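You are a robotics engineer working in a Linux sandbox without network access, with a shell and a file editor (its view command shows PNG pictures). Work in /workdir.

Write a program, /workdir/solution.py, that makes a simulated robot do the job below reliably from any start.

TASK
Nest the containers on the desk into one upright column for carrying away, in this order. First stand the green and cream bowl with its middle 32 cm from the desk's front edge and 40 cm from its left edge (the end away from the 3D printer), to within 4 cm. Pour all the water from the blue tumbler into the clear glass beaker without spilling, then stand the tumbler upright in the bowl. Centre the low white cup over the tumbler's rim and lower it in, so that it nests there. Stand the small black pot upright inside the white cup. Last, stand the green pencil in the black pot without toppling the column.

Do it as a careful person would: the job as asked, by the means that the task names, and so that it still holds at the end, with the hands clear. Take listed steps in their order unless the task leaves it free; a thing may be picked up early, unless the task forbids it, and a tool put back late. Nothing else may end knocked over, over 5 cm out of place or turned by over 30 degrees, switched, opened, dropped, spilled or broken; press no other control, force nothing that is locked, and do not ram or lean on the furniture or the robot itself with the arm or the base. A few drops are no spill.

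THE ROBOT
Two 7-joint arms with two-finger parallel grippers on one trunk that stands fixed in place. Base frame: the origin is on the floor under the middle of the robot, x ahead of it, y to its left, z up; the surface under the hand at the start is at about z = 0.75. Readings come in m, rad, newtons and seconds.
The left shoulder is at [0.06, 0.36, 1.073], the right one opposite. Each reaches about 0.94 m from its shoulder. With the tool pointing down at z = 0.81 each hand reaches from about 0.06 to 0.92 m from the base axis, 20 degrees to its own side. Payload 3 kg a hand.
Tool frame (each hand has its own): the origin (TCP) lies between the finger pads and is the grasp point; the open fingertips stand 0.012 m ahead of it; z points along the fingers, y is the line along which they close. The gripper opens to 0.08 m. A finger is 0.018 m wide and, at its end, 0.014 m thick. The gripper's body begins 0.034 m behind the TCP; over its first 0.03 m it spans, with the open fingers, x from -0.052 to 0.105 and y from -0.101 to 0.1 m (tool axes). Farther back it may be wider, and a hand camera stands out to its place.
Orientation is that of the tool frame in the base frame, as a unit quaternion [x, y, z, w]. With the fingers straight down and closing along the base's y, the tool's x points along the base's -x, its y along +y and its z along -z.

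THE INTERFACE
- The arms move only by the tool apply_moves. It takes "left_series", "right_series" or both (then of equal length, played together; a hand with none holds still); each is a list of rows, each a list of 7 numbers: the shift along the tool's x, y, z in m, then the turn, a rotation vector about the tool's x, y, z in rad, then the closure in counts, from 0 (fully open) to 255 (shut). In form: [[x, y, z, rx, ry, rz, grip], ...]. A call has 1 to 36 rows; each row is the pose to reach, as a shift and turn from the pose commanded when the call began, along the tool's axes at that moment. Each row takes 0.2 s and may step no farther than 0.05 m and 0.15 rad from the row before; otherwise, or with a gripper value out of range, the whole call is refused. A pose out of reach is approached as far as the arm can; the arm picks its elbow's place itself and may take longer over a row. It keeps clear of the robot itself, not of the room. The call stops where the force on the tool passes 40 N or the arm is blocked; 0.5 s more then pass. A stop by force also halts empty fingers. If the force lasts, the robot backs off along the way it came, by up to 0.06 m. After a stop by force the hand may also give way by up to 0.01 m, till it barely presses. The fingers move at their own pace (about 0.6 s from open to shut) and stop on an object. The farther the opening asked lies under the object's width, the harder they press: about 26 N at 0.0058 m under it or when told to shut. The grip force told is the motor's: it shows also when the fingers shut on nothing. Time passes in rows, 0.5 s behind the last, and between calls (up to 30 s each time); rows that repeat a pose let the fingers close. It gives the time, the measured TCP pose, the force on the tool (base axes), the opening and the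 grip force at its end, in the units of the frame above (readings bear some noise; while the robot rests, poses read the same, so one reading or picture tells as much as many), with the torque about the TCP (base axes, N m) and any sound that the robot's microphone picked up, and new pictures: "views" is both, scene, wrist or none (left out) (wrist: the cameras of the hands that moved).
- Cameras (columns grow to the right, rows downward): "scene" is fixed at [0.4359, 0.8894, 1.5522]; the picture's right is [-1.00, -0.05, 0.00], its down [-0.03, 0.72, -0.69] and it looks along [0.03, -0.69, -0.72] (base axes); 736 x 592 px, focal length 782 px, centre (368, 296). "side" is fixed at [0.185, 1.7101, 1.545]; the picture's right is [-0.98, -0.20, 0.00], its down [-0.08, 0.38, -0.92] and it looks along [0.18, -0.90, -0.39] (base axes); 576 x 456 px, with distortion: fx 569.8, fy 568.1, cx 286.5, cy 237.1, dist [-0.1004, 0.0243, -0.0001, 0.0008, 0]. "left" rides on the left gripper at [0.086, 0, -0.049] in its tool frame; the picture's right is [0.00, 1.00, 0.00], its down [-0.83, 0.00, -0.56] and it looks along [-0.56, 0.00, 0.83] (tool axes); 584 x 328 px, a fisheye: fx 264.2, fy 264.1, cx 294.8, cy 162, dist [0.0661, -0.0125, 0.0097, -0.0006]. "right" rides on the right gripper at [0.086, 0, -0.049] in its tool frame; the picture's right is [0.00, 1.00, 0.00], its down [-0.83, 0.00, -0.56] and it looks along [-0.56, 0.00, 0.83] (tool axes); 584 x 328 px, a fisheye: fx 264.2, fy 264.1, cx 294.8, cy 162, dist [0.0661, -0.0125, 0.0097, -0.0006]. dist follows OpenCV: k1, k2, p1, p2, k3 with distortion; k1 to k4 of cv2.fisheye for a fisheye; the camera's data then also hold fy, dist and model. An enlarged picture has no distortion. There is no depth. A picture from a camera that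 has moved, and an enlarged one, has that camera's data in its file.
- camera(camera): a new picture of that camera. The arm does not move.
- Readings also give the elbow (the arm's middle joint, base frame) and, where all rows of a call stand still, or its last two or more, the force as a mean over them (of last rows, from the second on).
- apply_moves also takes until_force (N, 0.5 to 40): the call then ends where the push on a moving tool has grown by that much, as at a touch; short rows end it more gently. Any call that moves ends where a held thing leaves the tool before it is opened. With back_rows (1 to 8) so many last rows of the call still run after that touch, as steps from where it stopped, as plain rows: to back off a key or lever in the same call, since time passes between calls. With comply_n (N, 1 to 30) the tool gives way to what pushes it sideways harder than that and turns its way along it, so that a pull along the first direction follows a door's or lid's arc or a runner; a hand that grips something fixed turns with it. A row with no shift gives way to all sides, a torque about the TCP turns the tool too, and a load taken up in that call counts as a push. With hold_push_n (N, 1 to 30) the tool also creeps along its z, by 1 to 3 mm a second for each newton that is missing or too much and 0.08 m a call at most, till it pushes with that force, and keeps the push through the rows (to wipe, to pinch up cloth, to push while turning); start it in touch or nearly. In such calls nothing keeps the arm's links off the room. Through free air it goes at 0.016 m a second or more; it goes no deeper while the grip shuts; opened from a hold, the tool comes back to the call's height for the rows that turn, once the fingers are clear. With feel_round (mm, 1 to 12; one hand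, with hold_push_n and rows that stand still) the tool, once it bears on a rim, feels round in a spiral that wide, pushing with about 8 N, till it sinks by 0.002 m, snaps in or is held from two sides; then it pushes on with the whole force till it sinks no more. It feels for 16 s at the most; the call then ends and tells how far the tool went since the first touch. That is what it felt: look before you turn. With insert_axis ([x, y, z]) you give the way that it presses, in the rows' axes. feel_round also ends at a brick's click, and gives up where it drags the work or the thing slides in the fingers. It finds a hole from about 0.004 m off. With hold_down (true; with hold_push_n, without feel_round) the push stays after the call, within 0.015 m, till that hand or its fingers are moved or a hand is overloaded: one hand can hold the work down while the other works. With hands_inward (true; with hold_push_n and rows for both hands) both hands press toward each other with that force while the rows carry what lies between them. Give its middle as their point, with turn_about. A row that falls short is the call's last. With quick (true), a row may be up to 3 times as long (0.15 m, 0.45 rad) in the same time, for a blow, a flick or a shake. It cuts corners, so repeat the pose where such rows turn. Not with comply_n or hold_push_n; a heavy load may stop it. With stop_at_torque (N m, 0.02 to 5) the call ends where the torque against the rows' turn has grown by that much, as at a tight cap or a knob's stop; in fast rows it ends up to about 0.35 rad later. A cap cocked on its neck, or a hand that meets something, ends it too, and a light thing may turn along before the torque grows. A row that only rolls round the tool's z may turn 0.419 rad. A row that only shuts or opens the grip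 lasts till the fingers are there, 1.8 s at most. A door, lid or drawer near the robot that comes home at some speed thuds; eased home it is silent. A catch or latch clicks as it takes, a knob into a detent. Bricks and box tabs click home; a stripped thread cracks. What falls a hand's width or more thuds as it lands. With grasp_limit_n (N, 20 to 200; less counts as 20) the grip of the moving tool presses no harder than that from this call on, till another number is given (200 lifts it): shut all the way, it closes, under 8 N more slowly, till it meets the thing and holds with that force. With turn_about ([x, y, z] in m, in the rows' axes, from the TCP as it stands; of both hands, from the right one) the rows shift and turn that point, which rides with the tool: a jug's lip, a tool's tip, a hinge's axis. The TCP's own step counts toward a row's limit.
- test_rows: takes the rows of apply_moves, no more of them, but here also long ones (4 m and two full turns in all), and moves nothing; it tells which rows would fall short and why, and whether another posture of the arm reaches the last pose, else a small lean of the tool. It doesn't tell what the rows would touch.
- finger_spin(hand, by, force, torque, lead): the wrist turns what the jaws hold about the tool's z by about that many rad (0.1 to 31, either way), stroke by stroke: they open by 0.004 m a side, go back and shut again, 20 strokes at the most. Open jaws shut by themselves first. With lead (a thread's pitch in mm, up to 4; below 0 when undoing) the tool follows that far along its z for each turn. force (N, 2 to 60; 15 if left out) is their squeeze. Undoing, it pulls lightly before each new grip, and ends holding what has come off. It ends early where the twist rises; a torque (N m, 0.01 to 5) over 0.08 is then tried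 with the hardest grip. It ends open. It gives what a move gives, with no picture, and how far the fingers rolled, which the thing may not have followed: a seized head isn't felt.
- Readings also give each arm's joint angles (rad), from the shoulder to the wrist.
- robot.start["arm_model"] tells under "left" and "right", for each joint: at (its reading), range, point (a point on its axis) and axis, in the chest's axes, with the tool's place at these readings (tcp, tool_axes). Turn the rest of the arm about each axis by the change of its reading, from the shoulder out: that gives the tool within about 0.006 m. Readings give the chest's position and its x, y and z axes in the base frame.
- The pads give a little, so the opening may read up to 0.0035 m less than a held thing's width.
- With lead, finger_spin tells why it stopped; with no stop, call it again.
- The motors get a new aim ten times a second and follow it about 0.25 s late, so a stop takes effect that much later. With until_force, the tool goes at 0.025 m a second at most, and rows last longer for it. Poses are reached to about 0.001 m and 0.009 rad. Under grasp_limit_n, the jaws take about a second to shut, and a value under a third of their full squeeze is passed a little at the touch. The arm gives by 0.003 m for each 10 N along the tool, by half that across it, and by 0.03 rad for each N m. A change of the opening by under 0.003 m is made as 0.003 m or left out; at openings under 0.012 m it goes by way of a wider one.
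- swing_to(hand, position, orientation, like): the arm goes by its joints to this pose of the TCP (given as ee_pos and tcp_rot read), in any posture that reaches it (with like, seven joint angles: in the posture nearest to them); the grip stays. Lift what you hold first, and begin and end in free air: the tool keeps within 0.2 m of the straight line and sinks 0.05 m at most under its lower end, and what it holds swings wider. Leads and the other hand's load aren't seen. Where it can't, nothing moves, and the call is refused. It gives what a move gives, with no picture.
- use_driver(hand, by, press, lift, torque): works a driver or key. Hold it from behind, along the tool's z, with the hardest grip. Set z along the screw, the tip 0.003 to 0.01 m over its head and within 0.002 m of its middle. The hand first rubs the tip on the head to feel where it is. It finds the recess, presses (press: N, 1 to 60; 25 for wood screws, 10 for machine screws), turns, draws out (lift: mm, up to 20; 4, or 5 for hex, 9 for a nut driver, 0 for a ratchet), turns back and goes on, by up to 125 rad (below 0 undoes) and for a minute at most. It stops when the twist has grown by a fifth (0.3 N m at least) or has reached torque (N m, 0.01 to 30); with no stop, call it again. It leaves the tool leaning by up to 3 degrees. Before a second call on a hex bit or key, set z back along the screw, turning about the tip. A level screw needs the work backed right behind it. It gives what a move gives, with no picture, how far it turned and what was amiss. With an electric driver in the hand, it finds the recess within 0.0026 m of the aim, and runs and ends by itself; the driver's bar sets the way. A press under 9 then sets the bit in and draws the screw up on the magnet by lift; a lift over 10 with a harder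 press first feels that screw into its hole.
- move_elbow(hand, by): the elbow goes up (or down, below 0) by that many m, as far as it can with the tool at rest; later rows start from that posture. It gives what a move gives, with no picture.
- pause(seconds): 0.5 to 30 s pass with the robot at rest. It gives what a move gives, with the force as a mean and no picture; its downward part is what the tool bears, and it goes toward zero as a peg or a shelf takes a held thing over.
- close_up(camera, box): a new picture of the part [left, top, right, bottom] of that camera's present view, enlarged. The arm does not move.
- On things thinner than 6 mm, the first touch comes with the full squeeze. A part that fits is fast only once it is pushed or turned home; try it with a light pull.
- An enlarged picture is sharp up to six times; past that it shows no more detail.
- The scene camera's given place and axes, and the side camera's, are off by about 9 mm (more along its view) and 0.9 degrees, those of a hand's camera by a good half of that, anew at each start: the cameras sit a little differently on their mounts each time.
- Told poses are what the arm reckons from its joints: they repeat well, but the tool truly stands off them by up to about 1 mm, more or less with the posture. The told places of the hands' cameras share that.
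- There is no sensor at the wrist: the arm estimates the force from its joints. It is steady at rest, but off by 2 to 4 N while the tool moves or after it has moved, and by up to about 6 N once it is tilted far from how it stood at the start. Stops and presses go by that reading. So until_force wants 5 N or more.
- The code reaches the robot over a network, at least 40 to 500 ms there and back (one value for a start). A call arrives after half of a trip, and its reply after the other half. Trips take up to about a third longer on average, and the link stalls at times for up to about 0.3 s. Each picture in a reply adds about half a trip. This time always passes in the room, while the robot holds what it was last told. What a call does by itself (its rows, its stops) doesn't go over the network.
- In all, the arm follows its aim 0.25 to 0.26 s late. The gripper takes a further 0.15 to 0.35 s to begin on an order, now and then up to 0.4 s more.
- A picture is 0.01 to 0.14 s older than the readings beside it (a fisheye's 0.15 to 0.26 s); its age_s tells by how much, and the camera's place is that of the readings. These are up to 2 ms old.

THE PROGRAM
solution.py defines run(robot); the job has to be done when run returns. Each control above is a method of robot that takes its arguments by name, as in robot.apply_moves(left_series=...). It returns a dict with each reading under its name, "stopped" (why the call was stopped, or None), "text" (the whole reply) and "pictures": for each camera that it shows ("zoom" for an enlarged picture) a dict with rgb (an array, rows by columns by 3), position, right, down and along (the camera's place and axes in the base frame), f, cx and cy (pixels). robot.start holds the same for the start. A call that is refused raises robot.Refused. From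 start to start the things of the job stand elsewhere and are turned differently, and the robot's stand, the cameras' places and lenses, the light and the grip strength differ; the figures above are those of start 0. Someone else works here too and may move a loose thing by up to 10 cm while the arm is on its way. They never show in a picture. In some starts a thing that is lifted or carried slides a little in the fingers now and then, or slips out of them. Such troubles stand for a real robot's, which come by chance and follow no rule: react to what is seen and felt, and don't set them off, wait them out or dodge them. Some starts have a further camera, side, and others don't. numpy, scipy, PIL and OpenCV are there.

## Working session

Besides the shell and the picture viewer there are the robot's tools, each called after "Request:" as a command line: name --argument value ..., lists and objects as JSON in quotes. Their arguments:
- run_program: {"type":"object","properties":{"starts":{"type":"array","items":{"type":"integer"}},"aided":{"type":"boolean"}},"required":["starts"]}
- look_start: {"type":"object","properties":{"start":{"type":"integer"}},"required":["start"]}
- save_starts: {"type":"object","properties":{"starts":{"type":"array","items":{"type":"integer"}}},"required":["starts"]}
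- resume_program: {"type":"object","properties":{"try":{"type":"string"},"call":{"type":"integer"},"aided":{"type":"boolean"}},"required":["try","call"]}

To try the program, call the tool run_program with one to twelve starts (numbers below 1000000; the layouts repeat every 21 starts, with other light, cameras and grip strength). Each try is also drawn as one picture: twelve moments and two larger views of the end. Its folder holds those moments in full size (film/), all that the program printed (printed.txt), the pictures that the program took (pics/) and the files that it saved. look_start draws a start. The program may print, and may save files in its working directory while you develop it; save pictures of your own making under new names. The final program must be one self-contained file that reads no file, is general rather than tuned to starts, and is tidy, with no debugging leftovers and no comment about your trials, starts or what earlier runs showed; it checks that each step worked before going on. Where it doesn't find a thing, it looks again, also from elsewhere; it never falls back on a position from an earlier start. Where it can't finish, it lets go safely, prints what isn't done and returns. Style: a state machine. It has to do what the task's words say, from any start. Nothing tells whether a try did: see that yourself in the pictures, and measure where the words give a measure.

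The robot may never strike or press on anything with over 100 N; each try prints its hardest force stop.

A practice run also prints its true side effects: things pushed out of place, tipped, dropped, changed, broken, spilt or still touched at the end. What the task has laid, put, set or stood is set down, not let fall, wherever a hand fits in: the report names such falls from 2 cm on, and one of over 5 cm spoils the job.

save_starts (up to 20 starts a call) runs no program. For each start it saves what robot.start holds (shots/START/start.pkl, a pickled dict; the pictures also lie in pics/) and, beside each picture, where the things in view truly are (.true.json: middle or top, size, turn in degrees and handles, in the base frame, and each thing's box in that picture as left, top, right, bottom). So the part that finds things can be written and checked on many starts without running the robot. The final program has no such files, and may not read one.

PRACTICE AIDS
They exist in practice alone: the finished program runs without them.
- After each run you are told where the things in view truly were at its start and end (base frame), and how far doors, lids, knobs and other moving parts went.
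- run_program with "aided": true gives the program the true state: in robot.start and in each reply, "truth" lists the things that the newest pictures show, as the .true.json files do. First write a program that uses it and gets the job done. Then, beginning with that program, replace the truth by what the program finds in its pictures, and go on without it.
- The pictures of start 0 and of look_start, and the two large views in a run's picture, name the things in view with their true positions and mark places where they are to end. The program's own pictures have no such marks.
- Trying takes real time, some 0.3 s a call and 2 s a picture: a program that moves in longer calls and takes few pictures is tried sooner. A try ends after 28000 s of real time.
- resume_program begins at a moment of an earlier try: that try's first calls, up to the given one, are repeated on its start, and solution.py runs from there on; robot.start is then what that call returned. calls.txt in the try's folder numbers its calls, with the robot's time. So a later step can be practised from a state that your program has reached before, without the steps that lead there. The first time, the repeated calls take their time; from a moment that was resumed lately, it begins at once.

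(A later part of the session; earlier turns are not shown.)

```bash
cd /workdir; cat src/d_job.py
```

```text
# --------------------------------------------------------------------------------------------
# The job

class State(Enum):
    SURVEY = auto()
    MAKE_ROOM = auto()
    PLACE_BOWL = auto()
    POUR = auto()
    STAND_TUMBLER = auto()
    NEST_CUP = auto()
    STAND_POT = auto()
    STAND_PENCIL = auto()
    INSPECT = auto()
    STAND_UP = auto()
    RECOVER = auto()
    DONE = auto()
    GIVE_UP = auto()


STACKING = {TUMBLER: State.STAND_TUMBLER, CUP: State.NEST_CUP, POT: State.STAND_POT, PENCIL: State.STAND_PENCIL}
MOST_STEPS = 50
MOST_SETBACKS = 6
MOST_REGRIPS = 3
MOST_SLIDE = 0.009
TOUCH = 7.0
EARLY_TOUCH = 0.025
HIGH = 1.04

# Views of the desk for the left hand, which the right hand mirrors, and shifts for looking from elsewhere.
SURVEY_POSES = poses_at([(0.47, 0.22, 1.11), (0.56, 0.24, 1.10), (0.56, 0.22, 1.10), (0.52, 0.18, 1.10)],
                        np.radians([0, 0, -90, -175]), np.radians([-20, 0, -20, -14]))
SURVEY_MIRROR = 0.17
SURVEY_SHIFTS = np.array([(0, 0, 0), (0.04, -0.04, 0), (-0.04, -0.03, 0.01)])


class Job:
    """The state machine.  Each state's method gives the next state or raises a Setback.
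    A search that is left with nothing to choose from counts as a setback too."""

    def __init__(self, robot):
        self.link = Link(robot)
        self.arms = [Arm(self.link, "left"), Arm(self.link, "right")]
        self.room = Room()
        self.eyes = Eyes(self.link, self.room)
        self.planner = Planner(self.room)
        self.poured = False
        self.spilt = False
        self.surveys = 0
        self.regrips = Counter()

    def run(self):
        steps = {
            State.SURVEY: self.survey,
            State.MAKE_ROOM: self.make_room,
            State.PLACE_BOWL: self.place_bowl,
            State.POUR: self.pour,
            State.STAND_TUMBLER: lambda: self.stack(TUMBLER),
            State.NEST_CUP: lambda: self.stack(CUP),
            State.STAND_POT: lambda: self.stack(POT),
            State.STAND_PENCIL: lambda: self.stack(PENCIL),
            State.INSPECT: self.inspect,
            State.STAND_UP: self.stand_up,
            State.RECOVER: self.recover,
        }
        state, setbacks = State.SURVEY, Counter()
        for _ in range(MOST_STEPS):
            print(state.name)
            if state not in steps:
                break
            try:
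                state = steps[state]()
            except (Setback, LookupError, ValueError) as setback:
                print(f"  setback: {setback}")
                setbacks[state] += 1
                state = State.RECOVER if setbacks[state] < MOST_SETBACKS else State.GIVE_UP
        for arm in self.arms:
            with suppress(Setback):
                self.let_go(arm)
                self.park(arm)
        self.report()

    def next_state(self):
        """The first step of the job that is not done yet, if its things have been found."""
        if self.fallen():
            return State.STAND_UP
        if BOWL not in self.room.stacked:
            state, needs = State.PLACE_BOWL, [BOWL]
        elif not self.poured:
            state, needs = State.POUR, [TUMBLER, BEAKER]
        elif len(self.room.stacked) < len(COLUMN):
            shape = COLUMN[len(self.room.stacked)]
            state, needs = STACKING[shape], [shape]
        else:
            return State.INSPECT
        at_hand = [*self.room.things, *[arm.held.shape for arm in self.arms if arm.held]]
        return state if all(shape in at_hand for shape in needs) else State.GIVE_UP

    def fallen(self):
        return [shape for shape, thing in self.room.things.items() if thing.fallen]

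    def report(self):
        undone = []
        if self.room.corner is None or not self.room.bowl_is_placed():
            undone.append("the bowl is not at its place")
        if self.spilt or not self.poured:
            undone.append("the water is spilt" if self.spilt else "the water is not poured")
        undone += [f"the {shape.name} is not in the column" for shape in STACKING if shape not in self.room.stacked]
        print(f"Not done: {'; '.join(undone)}." if undone else "The column stands.")

    # ---- states

    def survey(self):
        """Look over the desk with both hands, and again from elsewhere while something is missing."""
        for _ in SURVEY_SHIFTS:
            poses = shifted(SURVEY_POSES, SURVEY_SHIFTS[self.surveys % len(SURVEY_SHIFTS)])
            mirrored = shifted(poses * [1, -1, 1, -1, 1, 1], [0, SURVEY_MIRROR, 0])
            self.surveys += 1
            views = []
            for arm in self.arms:
                self.clear_for(arm)
                self.rise(arm)
                arm.aim_opening(FULL_OPENING)
                for pose in poses if arm.side == "left" else mirrored:
                    arm.go(pose, FREE)
                    views.append(self.eyes.look(arm))
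            self.eyes.survey(views)
            if all(shape in self.room.things for shape in (*COLUMN, BEAKER)):
                break
        return self.next_state()

    def make_room(self):
        """Set aside a thing that stands on the bowl's place."""
        self.set_aside(self.in_the_way(self.bowl_place())[0])
        return State.PLACE_BOWL

    def place_bowl(self):
        foot = self.bowl_place()
        if self.in_the_way(foot):
            return State.MAKE_ROOM
        arm = self.take(BOWL, lambda arm, held: self.planner.standing_costs(arm, held, foot))
        self.put_on_desk(arm, self.bowl_place)
        if not self.room.bowl_is_placed():
            raise Setback("the bowl is not at its place")
        self.room.stacked = [BOWL]
        return self.next_state()

    def pour(self):
        arm = self.take(TUMBLER, self.planner.pouring_costs,
                        lambda arm, held: self.planner.standing_costs(arm, held, self.room.seat(TUMBLER)))
        for _ in range(4):
            beaker = self.room.things[BEAKER]
            paths, costs = self.planner.pours(arm, arm.held)
            order = self.planner.ranked(arm, paths[:, 0], costs, "pour")
            swerve, yaw = divmod(order[self.travel(arm, paths[order, 0], BRIMFUL)], len(YAWS))
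            self.eyes.refresh(self.check_grip(arm), BEAKER)
            if self.room.things[BEAKER].distance_to(beaker) < 0.006:
                break
        else:
            raise Setback("the beaker does not stay where it was seen")
        self.tip(arm, pouring_paths(arm.held, self.room.things[BEAKER], YAWS, SWERVES[swerve])[yaw])
        self.check_width(arm, arm.held)
        if shows_water(self.eyes.look(arm)):
            raise Setback("there is water left in the tumbler")
        self.poured = True
        return self.next_state()

    def stack(self, shape):
        """Put the next thing into the column."""
        def seat():
            if shape is TUMBLER and not self.room.bowl_is_placed():
                raise Setback("the bowl is no longer at its place")
            return self.room.seat(shape)

        arm = self.take(shape, lambda arm, held: self.planner.standing_costs(arm, held, seat()))
        self.put(arm, seat, over=self.room.stacked)
        view = self.eyes.look(arm)
        self.eyes.refresh(view, BOWL)
        if not self.eyes.seek_in_column([view], shape):
            raise Setback(f"the {shape.name} is not seen in the column")
        return self.next_state()

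    def inspect(self):
        """Look at the finished column from above."""
        arm = max(self.arms, key=lambda arm: arm.pose[0])
        yaws = np.radians([0, 45, -45, 90, -90])
        self.travel(arm, poses_at(self.room.things[BOWL].foot + 0.25 * UP - 0.09 * heading(yaws), yaws, 0.0), FREE)
        view = self.eyes.look(arm)
        self.eyes.refresh(view, BOWL)
        self.eyes.check_column([view])
        if len(self.room.stacked) < len(COLUMN):
            raise Setback("the column is not seen whole")
        return State.DONE

    def stand_up(self):
        """Bring a fallen container to a free place.  Where one grip can't right it, it is laid on its side first."""
        shape = self.fallen()[0]
        self.spilt |= shape is TUMBLER and not self.poured
        self.set_aside(shape)
        return State.SURVEY

    def recover(self):
        for arm in self.arms:
            self.let_go(arm)
        return State.SURVEY

    # ---- places

    def bowl_place(self):
        """The place asked for, or up to 15 mm beside it where that leaves more room."""
        x, y = pose_grid(*[np.linspace(-0.015, 0.015, 7)] * 2)
        feet = self.room.on_desk(BOWL_SPOT[0] + x, BOWL_SPOT[1] + y)
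        room = np.minimum(self.room.gap(as_spheres(feet), [BOWL]) - BOWL.rim_radius, 0.025)
        off = np.hypot(x, y)
        if room[off <= 0.015].max() < 0.014:
            return self.room.on_desk(*BOWL_SPOT)
        return feet[np.argmax(np.where(off <= 0.015, room - 0.3 * off, -1))]

    def in_the_way(self, foot):
        """The things of the column that a bowl standing at `foot` would come too near."""
        bowl = np.array([[*foot, BOWL.rim_radius]])
        return [shape for shape in COLUMN[1:]
                if self.room.gap(bowl, [other for other in self.room.things if other is not shape]) < 0.013]

    def room_at(self, feet, shape):
        """The gap that a thing would have around it at each place; none where the desk is not bare."""
        radius = shape.rim_radius + 0.005
        usable = self.room.within_desk(feet, radius) & is_bare(self.eyes.overview, feet, radius)
        return np.where(usable, self.room.gap(as_spheres(feet), [shape]) - shape.rim_radius, 0.0)

    def free_place(self, shape):
        """A spot on the desk, near the thing and well clear of all else and of the bowl's place."""
        feet = self.room.on_desk(*pose_grid(np.arange(0.09, 0.40, 0.015), np.arange(-0.62, -0.1, 0.015)))
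        from_bowl = np.linalg.norm(feet - self.room.on_desk(*BOWL_SPOT), axis=1) - BOWL.rim_radius - shape.rim_radius
        room = np.minimum(self.room_at(feet, shape), from_bowl)
        if room.max() < 0.025:
            raise Setback(f"there is no free place for the {shape.name}")
        thing = self.room.things[shape]
        worth = np.minimum(room, 0.06 if thing.upright else 0.11) - 0.15 * np.linalg.norm(feet - thing.foot, axis=1)
        return feet[np.argmax(np.where(room >= 0.025, worth, -1))]

    # ---- moving an arm

    def travel(self, arm, goals, pace):
        """Go to the first of the goals that has a clear way, and give its index.
        The tumbler could knock things over if it slid unnoticed, so its grip is checked on the way."""
        for index, goal in enumerate(np.array(goals, float)[:8]):
            way = self.planner.way(arm, goal)
            if way is not None:
                *first, last = legs(way, arm.pose[2]) if arm.held and arm.held.shape is TUMBLER else [way]
                for leg in first:
                    arm.go(leg, pace)
                    self.check_grip(arm)
                arm.go(last, pace)
                return index
        raise Setback(f"the {arm.side} arm has no clear way")

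    def rise(self, arm):
        """Bring a hand to the free air over the desk."""
        if arm.parked:
            arm.go(arm.gate, FREE)
        elif arm.pose[2] < HIGH:
            unwound = [0.42, 0.09 + 0.19 * arm.outward, 1.08, 0, 0, 0]
            self.travel(arm, [unwound, raised(arm.pose, 1.08 - arm.pose[2])], FREE)

    def park(self, arm):
        if not arm.parked:
            self.rise(arm)
            arm.go(np.array([arm.gate, arm.rest]), FREE)

    def clear_for(self, arm):
        for other in self.arms:
            if other is not arm:
                self.park(other)

    # ---- taking

    def approach(self, shape, stages):
        """Bring an open hand to just over a thing, looking on the way.  Gives the arm and the grip."""
        for _ in range(5):
            planned = dict(self.room.things)
            arm, pose = self.planner.best_grip(self.arms, planned[shape], stages)
            self.clear_for(arm)
            arm.aim_opening(grips(planned[shape])[1])
            self.travel(arm, [raised(pose, HOVER)], FREE)
            for height in (0.038, None):
                self.eyes.refresh(self.eyes.look(arm), shape)
                if any(self.room.things[other].distance_to(thing) > 0.012 for other, thing in planned.items()):
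                    arm.go(raised(arm.pose, pose[2] + HOVER - arm.pose[2]), CARRY)
                    break
                poses, _ = grips(self.room.things[shape])
                pose = min(poses, key=lambda grip: np.linalg.norm(grip - pose), default=pose)
                if height is None:
                    return arm, pose
                arm.go(raised(pose, height), CARRY)
        raise Setback(f"the {shape.name} does not stay where it was seen")

    def take(self, shape, *stages):
        """Grip a thing and lift it just off the desk, unless it is held already.  Gives the arm."""
        for arm in self.arms:
            if arm.held:
                return arm
        arm, pose = self.approach(shape, stages)
        planned = self.room.things[shape]
        arm.go(raised(pose, 0.033), CREEP)
        if arm.glide(pose, CREEP, until_force=TOUCH + 2) and arm.pose[2] > pose[2] + 0.002:
            raise Setback(f"the fingers met something on the way down to the {shape.name}")
        self.eyes.refresh(self.eyes.look(arm), shape)
        if self.room.things[shape].distance_to(planned) > 0.007:
            raise Setback(f"the {shape.name} is no longer between the fingers")
        arm.set_opening(0)
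        self.check_width(arm, self.room.things[shape].in_tool(arm.pose))
        arm.held, arm.taken_at = as_held(self.room.things.pop(shape), arm.pose), arm.pose
        if shape is not BOWL:
            arm.held = arm.held.moved(-arm.held.middle * [0, 1, 0])
        out = -frame(arm.pose)[:, 2] if planned.fallen else UP
        arm.go(shifted(arm.pose, CARRY_HEIGHT * out / out[2]), CREEP)
        self.check_grip(arm)
        return arm

    @staticmethod
    def holds(arm, held):
        """Whether the fingers stand as far apart as the thing between them is wide."""
        width = held.shape.height if abs(held.axis[1]) > 0.7 else 2 * held.shape.rim_radius
        least, most = (EMPTY_GRIP, 0.012) if held.shape is BOWL else (0.8 * width - 0.002, 1.1 * width + 0.005)
        return least < arm.width < most

    def check_width(self, arm, held):
        if not self.holds(arm, held):
            raise Setback(f"the {held.shape.name} is not between the fingers")

    def check_grip(self, arm):
        """See that the held thing still sits well in the fingers.  Gives the picture."""
        shape = arm.held.shape
        self.check_width(arm, arm.held)
        view = self.eyes.look(arm)
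        shift = slide(view)
        if np.linalg.norm(shift) > MOST_SLIDE:
            arm.held = view.held[0].moved(shift).in_tool(view.pose)
            self.regrips[shape] += 1
            if self.regrips[shape] <= MOST_REGRIPS:
                raise Setback(f"the {shape.name} slid in the fingers")
        return view

    # ---- pouring and putting

    def tip(self, arm, path):
        """Tip the tumbler along the path, let it drain, and right it the same way."""
        beaker = self.room.things[BEAKER]
        try:
            arm.go(path[:DRY_POSES], POURING)
            self.eyes.refresh(self.eyes.look(arm), BEAKER)
            if self.room.things[BEAKER].distance_to(beaker) > 0.012:
                raise Setback("the beaker is no longer under the tumbler's lip")
            arm.go(path[DRY_POSES:], POURING)
            self.link.call("pause", seconds=6.0)
        finally:
            self.link.call("pause", seconds=1.0)
            if self.holds(arm, arm.held):
                arm.go(path[np.argmin(np.linalg.norm(path - arm.pose, axis=1))::-1], BRIMFUL)

    def put(self, arm, foot, over=()):
        """Stand the held thing with its foot at the point that the function `foot` gives,
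        coming down from above the things `over`.  Gives the thing as it is left."""
        shape = arm.held.shape
        pace = BRIMFUL if shape is TUMBLER and not self.poured else CARRY
        clear = max([self.room.things[other].top[2] - foot()[2] for other in over], default=0.0)
        for _ in range(4):
            planned = foot()
            goals = raised(standing_poses(arm.held, planned, YAWS), clear + CARRY_HEIGHT)
            costs = self.planner.standing_costs(arm, arm.held, planned)
            order = self.planner.ranked(arm, goals, costs, f"stand the {shape.name}")
            yaw = YAWS[order[self.travel(arm, goals[order], pace)]]
            self.check_width(arm, arm.held)
            self.eyes.refresh(self.eyes.look(arm), BOWL if over else None)
            if np.linalg.norm(foot() - planned) < 0.008:
                break
        else:
            raise Setback(f"the place for the {shape.name} does not stay where it was seen")
        seated = standing_poses(arm.held, foot(), np.array([yaw]))[0]
        arm.go(raised(seated, clear + 0.014), CREEP)
        lowest = raised(seated, -0.004)
        if TUMBLER in over:
            lowest[2] = max(lowest[2], self.room.things[TUMBLER].top[2] + 0.001 + tip_depth(seated[4]))
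        arm.glide(lowest, CREEP, until_force=TOUCH)
        if arm.width > EMPTY_GRIP and arm.pose[2] > max(lowest[2], seated[2]) + EARLY_TOUCH:
            arm.go(raised(seated, clear + CARRY_HEIGHT), CREEP)
            raise Setback(f"the {shape.name} met something on the way down")
        self.check_width(arm, arm.held)
        left = arm.held.in_base(seated)
        self.release(arm)
        return left

    def put_on_desk(self, arm, foot):
        left = self.put(arm, foot)
        self.room.note(left)
        self.eyes.refresh(self.eyes.look(arm), left.shape)

    def set_aside(self, shape):
        foot = self.free_place(shape)
        arm = self.take(shape, lambda arm, held: self.planner.standing_costs(arm, held, foot))
        self.put_on_desk(arm, lambda: foot)

    def part_with(self, arm):
        """Note that the hand's thing is no longer held, and where it left.  Gives its shape."""
        shape, arm.held = arm.held.shape, None
        self.room.last_seen[shape] = arm.pose[:3]
        return shape

    def release(self, arm):
        """Open the fingers and draw the hand back."""
        shape = self.part_with(arm)
        arm.set_opening(0.04 if shape is BOWL else arm.width + 0.018)
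        pose = arm.pose
        if shape is PENCIL:
            pose = shifted(pose, -0.05 * frame(pose)[:, 2])
            arm.go(np.array([pose, raised(pose, 0.03)]), CREEP)
        else:
            arm.go(raised(pose, 0.03), CREEP)
            arm.go(raised(pose, 0.085), CARRY)

    def set_down(self, arm):
        """Set the held thing down where it is if the desk is free there, or else where it was taken."""
        def lowered(pose):
            return raised(pose, -height_over_desk(carried(pose, arm.held.spheres())))

        thing = arm.held.in_base(lowered(arm.pose))
        if not (thing.upright and thing.shape is not PENCIL and self.room_at(thing.foot[None], thing.shape)[0] > 0.005):
            way = self.planner.way(arm, raised(lowered(arm.taken_at), CARRY_HEIGHT))
            if way is not None:
                arm.go(way, BRIMFUL)
        arm.glide(raised(lowered(arm.pose), -0.004), CREEP, until_force=TOUCH)
        self.release(arm)

    def let_go(self, arm):
        """Set down whatever the hand still holds, open it and lift it clear."""
        if arm.pose[2] > HIGH and not arm.held:
            return
        self.link.call("pause", seconds=1.0)
        if arm.held and arm.width > EMPTY_GRIP:
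            self.set_down(arm)
            return
        if arm.held:
            self.part_with(arm)
        if arm.closure == SHUT and arm.width > EMPTY_GRIP:
            arm.set_opening(arm.width + 0.018)
        arm.go(raised(arm.pose, 0.06), CARRY)


def run(robot):
    Job(robot).run()
```

View /workdir/runs/025_start3019/film.png

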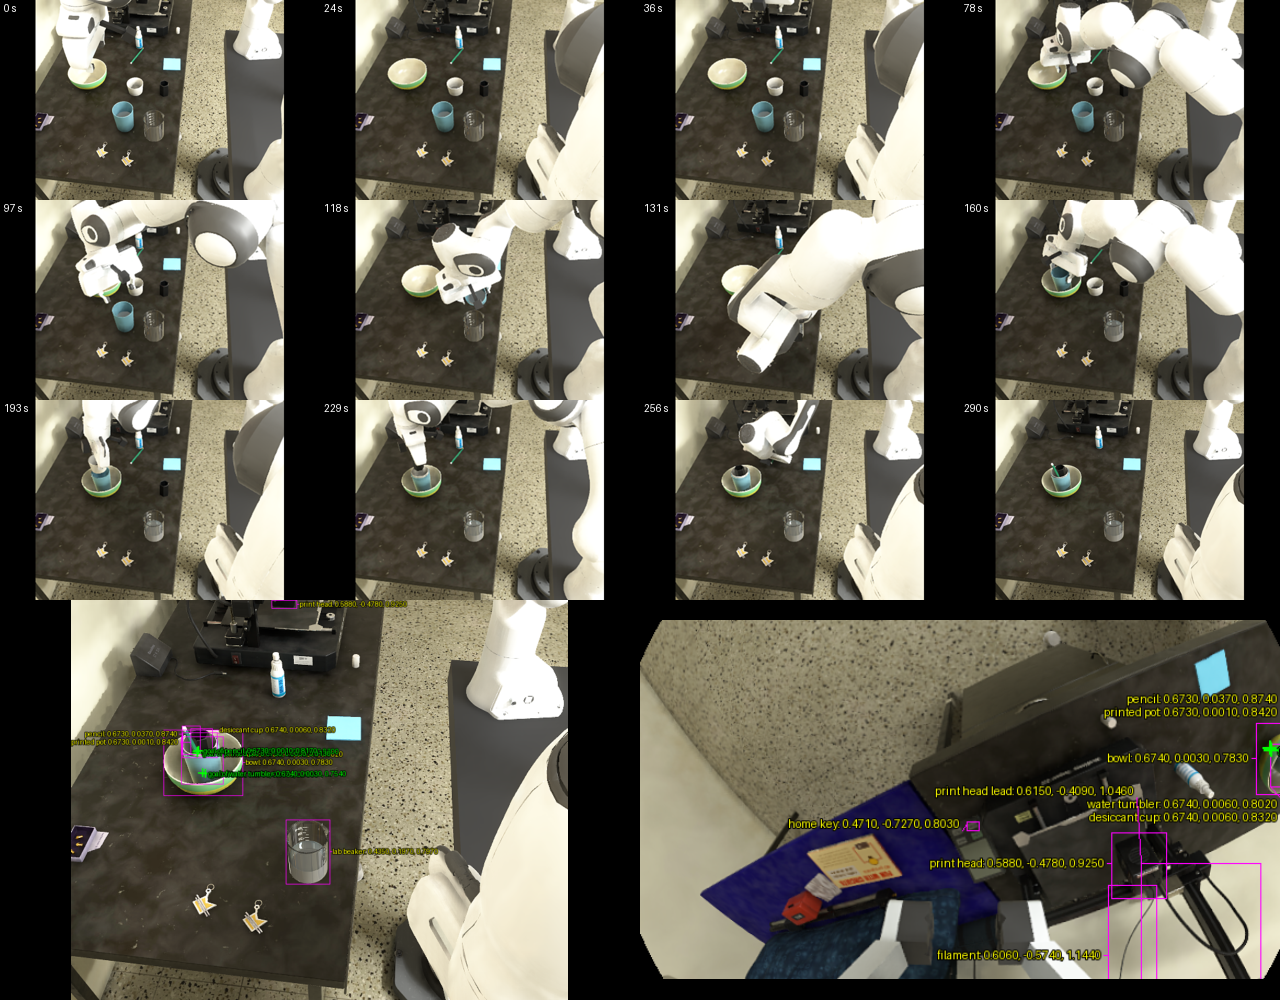

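```bash
cd /workdir; tail -40 runs/025_start3019/calls.txt | cut -c1-260; cat src/b2_eyes.py
```

```text
97 217.6 s apply_moves
98 217.7 s camera
99 218.9 s apply_moves
100 221.2 s apply_moves
101 221.2 s camera
102 223.4 s apply_moves
103 224.9 s apply_moves
104 225.0 s camera
105 229.3 s apply_moves
106 229.4 s camera
107 230.7 s apply_moves
108 233.7 s apply_moves
109 235.1 s apply_moves
110 236.9 s apply_moves
111 238.6 s apply_moves
112 238.7 s camera
113 242.6 s apply_moves
114 246.2 s apply_moves
115 250.9 s apply_moves
116 251.0 s camera
117 252.9 s apply_moves
118 252.9 s camera
119 254.2 s apply_moves
120 256.4 s apply_moves
121 256.5 s camera
122 258.1 s apply_moves
123 259.7 s apply_moves
124 259.8 s camera
125 265.3 s apply_moves
126 265.4 s camera
127 266.6 s apply_moves
128 270.4 s apply_moves
129 272.5 s apply_moves
130 275.6 s apply_moves
131 275.7 s camera
132 280.4 s apply_moves
133 280.5 s camera
134 282.2 s pause
135 284.0 s apply_moves
136 289.6 s apply_moves


def merit(views, thing, tolerance=0.0015, count=60):
    """How well the pictures bear a thing out, from 0 to 1.  Little of it in view counts for little."""
    found, judged = sum(view.support(thing, tolerance, count) for view in views)
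    return found / np.maximum(judged, 0.3)


def evidence(views, thing, tolerance=0.0015, count=60):
    """By how much the edges that are there outweigh those that are missing."""
    found, judged = sum(view.support(thing, tolerance, count) for view in views)
    return found - 0.5 * judged


def in_view(views, thing):
    """How many whole outlines of a thing the pictures could show."""
    return sum(view.support(thing, 0.0015, 60)[1] for view in views)


def refit(views, thing, freedom, tolerance=0.004):
    return fit(views, [thing], freedom, [1.5 * tolerance, tolerance, 0.002, 0.001])[0]


def best_of(views, candidates, tolerance, freedom):
    """The candidate that suits the pictures best, once the likeliest few have been fitted."""
    scores = evidence(views, candidates, tolerance, 24)
    finds = []
    for _ in range(4):
        index = np.argmax(scores)
        guess = Thing(candidates.shape, candidates.foot[index], candidates.axis[index])
        finds.append(refit(views, guess, freedom, tolerance))
        scores[candidates.distance_to(guess) < 3 * tolerance] = -np.inf
    return max(finds, key=lambda thing: evidence(views, thing))


def standing_at(shape, feet):
    return Thing(shape, feet, np.broadcast_to(UP, feet.shape))


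def tone_map(views, tone, points):
    """The tone at points in the room, as the views agree on it; the median where none tells."""
    agreed = np.ma.median(np.ma.masked_invalid([view.sample(tone, view.project(points)) for view in views]), axis=0)
    return agreed.filled(np.nan_to_num(np.ma.median(agreed)))


def is_bare(views, feet, radius):
    """Whether nothing flat and light lies within the radius of each point."""
    around = radius * np.multiply.outer([0, 0.6, 1.2], heading(np.linspace(0, 2 * np.pi, 12))).reshape(-1, 3)
    tone = tone_map(views, GLASS, feet[:, None] + around)
    return tone.max(1) < np.median(tone) + 6


def patch(thing, radii, heights):
    """Points on rings around an upright thing's axis."""
    radius, height, angle = pose_grid(radii, heights, np.linspace(0, 2 * np.pi, 24, endpoint=False))
    return thing.foot + np.outer(height, UP) + radius[:, None] * heading(angle)


def contrast(views, tone, points, share, ground):
    """By how much the given share of the points exceeds the ground in a tone; not a number if unseen."""
    contrasts = []
    for view in views:
        own, other = (view.sample(tone, view.project(where)) for where in (points, ground))
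        if np.isfinite(own).mean() > 0.5 and np.isfinite(other).mean() > 0.15:
            contrasts.append(np.nanquantile(own, 1 - share) - np.nanmedian(other))
    return np.median(contrasts) if contrasts else np.nan


def shows_in(views, thing, bowl):
    """Whether a container's sign is seen at its place in the column."""
    radii, heights, tone, share, least = SIGNS[thing.shape]
    inside = patch(bowl, [0.05, 0.06, 0.07], [BOWL.height])
    return contrast(views, tone, patch(thing, radii, heights), share, inside) > least


def right_way_up(views, pot):
    """A vertical pot, turned so that its top is the end where the dark mouth is."""
    standing = pot if pot.upright else pot.reversed()
    darkness = contrast(views, BLACK, patch(standing, *SIGNS[POT][:2]), 0.3, patch(standing, [0.05, 0.065, 0.08], [0]))
    return standing.reversed() if darkness < MOUTH_DARKNESS else standing


def shows_water(view):
    """Whether a water surface is seen in the held tumbler."""
    tumbler, views = view.held[0], [view.without()]
    levels = standing_at(WATER, tumbler.foot + np.outer(np.arange(0.015, 0.075, 0.0015), tumbler.axis))
    return merit(views, best_of(views, levels, 0.002, FLOATING)) > 0.57


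def slide(view):
    """The shift by which a held container has slid in the fingers: down, and along the pads."""
    held = view.held[0]
    if held.shape not in CONTAINERS or not held.upright:
        return np.zeros(3)
    down, along = pose_grid(np.arange(0, 0.031, 0.002), np.arange(-0.016, 0.017, 0.002))
    shifts = np.outer(along, heading(view.pose[3])) - np.outer(down, UP)
    scores = merit([view], Thing(held.shape, held.foot + shifts, held.axis + 0 * shifts), 0.002, 80)
    return shifts[np.argmax(scores - 5 * np.hypot(down, along))]


class Eyes:
    """Keeps the room up to date from the pictures of the hand cameras."""

    def __init__(self, link, room):
        self.link, self.room = link, room
        self.mounts = {"left": np.zeros(6), "right": np.zeros(6)}
        self.overview = []

    def look(self, arm):
        picture = self.link.call("camera", camera=arm.side)["pictures"][arm.side]
        return View(picture, self.mounts[arm.side], arm.pose, arm.width, arm.held)

    def screened(self, views, shape, over_bowl=False):
        """The views without the things that could hide a thing, or be taken for it."""
        others = [thing for other, thing in self.room.things.items()
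                  if other is not shape and not (over_bowl and other in self.room.stacked)]
        tower = Thing(TOWER, self.room.on_desk(*TOWER_SPOT), UP)
        return [view.without([*others, tower, *view.held]) for view in views]

    # ---- the whole desk

    def calibrate(self, views):
        """Correct the cameras' mounts on the finger pads and on the three things that show best."""
        feet = np.column_stack(pose_grid(np.arange(0.25, 1.0, 0.01), np.arange(-0.45, 0.56, 0.01), DESK_Z))
        marks = []
        for shape in (BOWL, TUMBLER, CUP):
            found, judged = sum(view.without(marks).support(standing_at(shape, feet), 0.012, 20) for view in views)
            marks.append(Thing(shape, feet[np.argmax(found / (judged + 0.5))], UP))
        for mount in self.mounts.values():
            mount[:] = 0
        tolerances = [0.02, 0.014, 0.01, 0.007, 0.005, 0.003, 0.002, 0.001]
        marks = fit(views, marks, 4 * STANDING, tolerances, [*self.mounts.values()])
        marks = [mark for mark in marks if merit([view.without() for view in views], mark) > CLEAR]
        if len(marks) < 2:
            raise Setback("too little is seen to calibrate the cameras")
        self.room.things = {mark.shape: mark for mark in marks}

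    def find_desk(self, views):
        """Find the front and left edges: going outward, the first straight lines where the dark top ends."""
        views = [view.without() for view in views]

        def first_edge(angles, outward, offsets, span):
            normals = heading(angles + outward)[:, None, None]
            points = DESK_Z * UP + offsets[:, None, None] * normals + span[:, None] * np.cross(UP, normals)
            drops = np.ma.masked_invalid([view.edges(BLACK, points, normals, 0, 0)[0][..., 0] for view in views])
            clarity = np.median(np.tanh(drops / 2).mean(0).filled(0), -1)
            clarity[:, 10:] -= np.maximum.accumulate(np.maximum(clarity.max(0), 0))[:-10]
            row, column = np.unravel_index(np.argmax(clarity), clarity.shape)
            if clarity[row, column] < 0.2:
                raise Setback("the desk's edges are not found")
            return angles[row], offsets[column] + DESK_CHAMFER

        angle, front = first_edge(np.radians(np.arange(-8, 8.1, 0.5)), np.pi,
                                  np.arange(-0.55, -0.22, 0.002), np.linspace(-0.35, 0.25, 30))
        _, left = first_edge(np.array([angle]), np.pi / 2,
                             np.arange(0.25, 0.65, 0.002), front - np.linspace(0.03, 0.5, 30))
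        self.room.desk_axes = turn(UP, angle)
        self.room.corner = self.room.desk_axes @ [-front, left, DESK_Z]

    def survey(self, views):
        """Find everything afresh.  What is not found is left out of the room."""
        room, last_seen = self.room, dict(self.room.last_seen)
        if room.corner is None:
            self.calibrate(views)
            self.find_desk(views)
        for shape in [shape for shape in room.things if shape not in room.stacked[1:]]:
            if room.things[shape].fallen or not self.confirm(views, shape):
                del room.things[shape]
        if BOWL not in room.things:
            room.things = {shape: thing for shape, thing in room.things.items() if shape not in room.stacked}
            room.stacked = []
            self.seek(views, BOWL)
        if BOWL in room.things:
            self.check_column(views)
        for shape in (TUMBLER, CUP, BOTTLE, PENCIL, POT, BEAKER):
            if shape not in room.things:
                self.seek(views, shape)
                if shape in CONTAINERS and shape in last_seen:
                    self.seek_fallen(views, shape, last_seen[shape])
        if POT in room.things and POT not in room.stacked and room.things[POT].vertical:
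            room.note(right_way_up(self.screened(views, POT), room.things[POT]))
        self.overview = [view.without(room.things.values()) for view in views]

    # ---- things on the desk

    def free_grid(self, shape, spacing, near, radius):
        """A grid over the desk, and which of its points are free for a thing: all, or those near a point."""
        x, y = np.meshgrid(*[np.arange(0.01, size, spacing) for size in DESK_SIZE])
        grid = self.room.on_desk(x, -y)
        free = self.room.gap(as_spheres(grid), [shape]) > shape.foot_radius - 0.012
        return grid, free if near is None else free & (np.linalg.norm((grid - near)[..., :2], axis=-1) < radius)

    def search_standing(self, views, shape, near, radius, upside_down=False):
        grid, free = self.free_grid(shape, 0.006, near, radius)
        candidates = standing_at(shape, grid[free])
        return best_of(views, candidates.reversed() if upside_down else candidates, 0.005, STANDING)

    def search_lying(self, views, shape, near, radius):
        """Try all headings at the points where the thing's tone stands out, or where its edges are dense."""
        spacing = 0.004
        grid, free = self.free_grid(shape, spacing, near, radius)
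        middles = grid + shape.radius_at(shape.height / 2) * UP
        if shape is POT:
            free[free] = is_bare(views, grid[free], shape.height / 2)
            edges = [np.tanh(np.hypot(*np.gradient(view.sample(BLACK, view.project(middles))))) for view in views]
            density = np.ma.masked_invalid(edges).mean(0).filled(0)
            relief = ndimage.uniform_filter(density, int(2.5 * shape.rim_radius / spacing))
        else:
            relief = ndimage.white_tophat(tone_map(views, shape.tone, middles), int(3 * shape.rim_radius / spacing) + 3)
        headings = np.linspace(0, np.pi if shape is PENCIL else 2 * np.pi, 30)
        index, yaw = pose_grid(np.argsort(relief[free])[-300:], headings)
        axes = unit(heading(yaw) + (shape.rim_radius - shape.foot_radius) / shape.height * UP)
        return best_of(views, Thing(shape, middles[free][index] - shape.height / 2 * axes, axes), 0.004, LYING)

    def search_at_bowl(self, views, shape, radii, heights, tilts):
        """Try a thing all round the bowl, with its middle and its outward tilt within the given ranges."""
        bearing, out, height, tilt = pose_grid(np.radians(np.arange(0, 360, 6)), np.arange(*radii, 0.007),
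                                               np.arange(*heights, 0.007), np.radians(np.arange(*tilts, 15)))
        middles = self.room.things[BOWL].foot + out[:, None] * heading(bearing) + np.outer(height, UP)
        axes = leaning(tilt, bearing)
        return best_of(views, Thing(shape, middles - shape.height / 2 * axes, axes), 0.005, PERCHED)

    def seek(self, views, shape, near=None, least=LIKELY):
        """Look for a thing, anywhere or near a point, and note it in the room.  Tells whether it is found."""
        views = self.screened(views, shape)
        found = (self.search_lying if shape is PENCIL else self.search_standing)(views, shape, near, MOVED_RADIUS)
        if merit(views, found) > least:
            self.room.note(found)
        return self.room.things.get(shape) is found

    def seek_fallen(self, views, shape, near):
        """Note a container as fallen if the pictures bear that out better than that it stands."""
        room = self.room
        on_desk = self.screened(views, shape)
        lying = self.search_lying(on_desk, shape, near, FALLEN_RADIUS)
        if shape is POT and dot(lying.axis, lying.middle - room.on_desk(*BOWL_SPOT)) < 0:
            lying = lying.reversed()  # both ends look alike; what glances off the bowl tips away from it
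        upended = self.search_standing(on_desk, shape, near, FALLEN_RADIUS, upside_down=True)
        finds = [(on_desk, lying), (on_desk, upended)]
        if TUMBLER in room.stacked:
            for screened, ranges in ((on_desk, AGAINST_BOWL), (self.screened(views, shape, over_bowl=True), ON_BOWL)):
                propped = self.search_at_bowl(screened, shape, *ranges)
                if merit(screened, propped) > CERTAIN:
                    finds.append((screened, propped))
        best = max(finds, key=lambda find: evidence(*find))
        if evidence(*best) > max(FALLEN_EVIDENCE, evidence(on_desk, room.things[shape]) if shape in room.things else 0):
            room.note(best[1])

    def confirm(self, views, shape):
        """Whether a thing is where the room has it, as far as the views tell.  Corrects its place."""
        known = self.room.things[shape]
        over_bowl = self.room.over_bowl(known)
        screened = self.screened(views, shape, over_bowl)
        if in_view(screened, known) < 0.3:
            return True
        freedom = PERCHED if over_bowl and shape is not BOWL else STANDING if known.vertical else LYING
        fitted = refit(screened, known, freedom)
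        score = merit(screened, fitted)
        if score > LIKELY:
            self.room.note(fitted)
        if score > CLEAR:
            return True
        found_nearby = not known.fallen and self.seek(views, shape, known.middle, max(score + 0.15, LIKELY))
        return found_nearby or score > DOUBTFUL

    def refresh(self, view, focus=None):
        """Find the thing in focus anew, and follow any other loose thing that has plainly been moved."""
        if focus and not self.confirm([view], focus):
            raise Setback(f"the {focus.name} is not where it was")
        for shape, thing in list(self.room.things.items()):
            if shape is not focus and shape not in self.room.stacked:
                screened = self.screened([view], shape)
                if in_view(screened, thing) > 0.8 and merit(screened, thing, 0.004) < DOUBTFUL:
                    self.seek([view], shape, thing.middle, 0.8)

    # ---- things in the column

    def seek_in_column(self, views, shape, known=None):
        """Whether the next thing rests in the column.  If so, it is noted in the room."""
        seat = self.room.seat(shape)
        views = self.screened(views, shape, over_bowl=True)
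        found = known or Thing(shape, seat, UP)
        if shape is PENCIL:
            lean, yaw, back = pose_grid(np.radians(range(0, 33, 4)), np.radians(range(0, 360, 8)), [0.0, 0.006, 0.012])
            candidates = Thing(PENCIL_OVER_POT, seat - back[:, None] * heading(yaw), leaning(lean, yaw))
            found = best_of(views, candidates, 0.003, LEANING)
        elif shape is TUMBLER and not known:
            across = np.linspace(-0.015, 0.015, 11)
            candidates = standing_at(shape, seat + np.column_stack(pose_grid(across, across, 0)))
            found = best_of(views, candidates, 0.003, STANDING)
        if not (merit(views, found) > LIKELY if shape is PENCIL else shows_in(views, found, self.room.things[BOWL])):
            return False
        self.room.note(replace(found, shape=shape))
        self.room.stacked.append(shape)
        return True

    def check_column(self, views):
        """Note how much of the column stands.  What is missed there is left out of the room."""
        room = self.room
        known = {shape: room.things.pop(shape) for shape in room.stacked[1:]}
        room.stacked = [BOWL]
        for shape in COLUMN[1:]:
            if shape in room.things or not self.seek_in_column(views, shape, known.get(shape)):
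                break
        if room.stacked == [BOWL] and not room.bowl_is_placed():
            room.stacked = []
```

```bash
cd /workdir; ls runs/025_start3019/pics/*.png | tail -12; ls runs/025_start3019/film; python3 -c "
from PIL import Image
import glob
fs=sorted(glob.glob('runs/025_start3019/pics/*.png'))[-8:]
ims=[Image.open(f).convert('RGB') for f in fs]
W,H=584*3//2,328*3//2
o=Image.new('RGB',(W*2,H*4))
for i,m in enumerate(ims): o.paste(m.resize((W,H),Image.LANCZOS),((i%2)*W,(i//2)*H))
o.save('v3019.png')
"
```

```text
runs/025_start3019/pics/122_left.png
runs/025_start3019/pics/125_left.png
runs/025_start3019/pics/128_left.png
runs/025_start3019/pics/131_left.png
runs/025_start3019/pics/137_left.png
runs/025_start3019/pics/142_right.png
runs/025_start3019/pics/144_right.png
runs/025_start3019/pics/148_right.png
runs/025_start3019/pics/151_right.png
runs/025_start3019/pics/153_right.png
runs/025_start3019/pics/159_right.png
runs/025_start3019/pics/161_right.png
00_0s.png
01_24s.png
02_36s.png
03_78s.png
04_97s.png
05_118s.png
06_131s.png
07_160s.png
08_193s.png
09_229s.png
10_256s.png
11_290s.png
```

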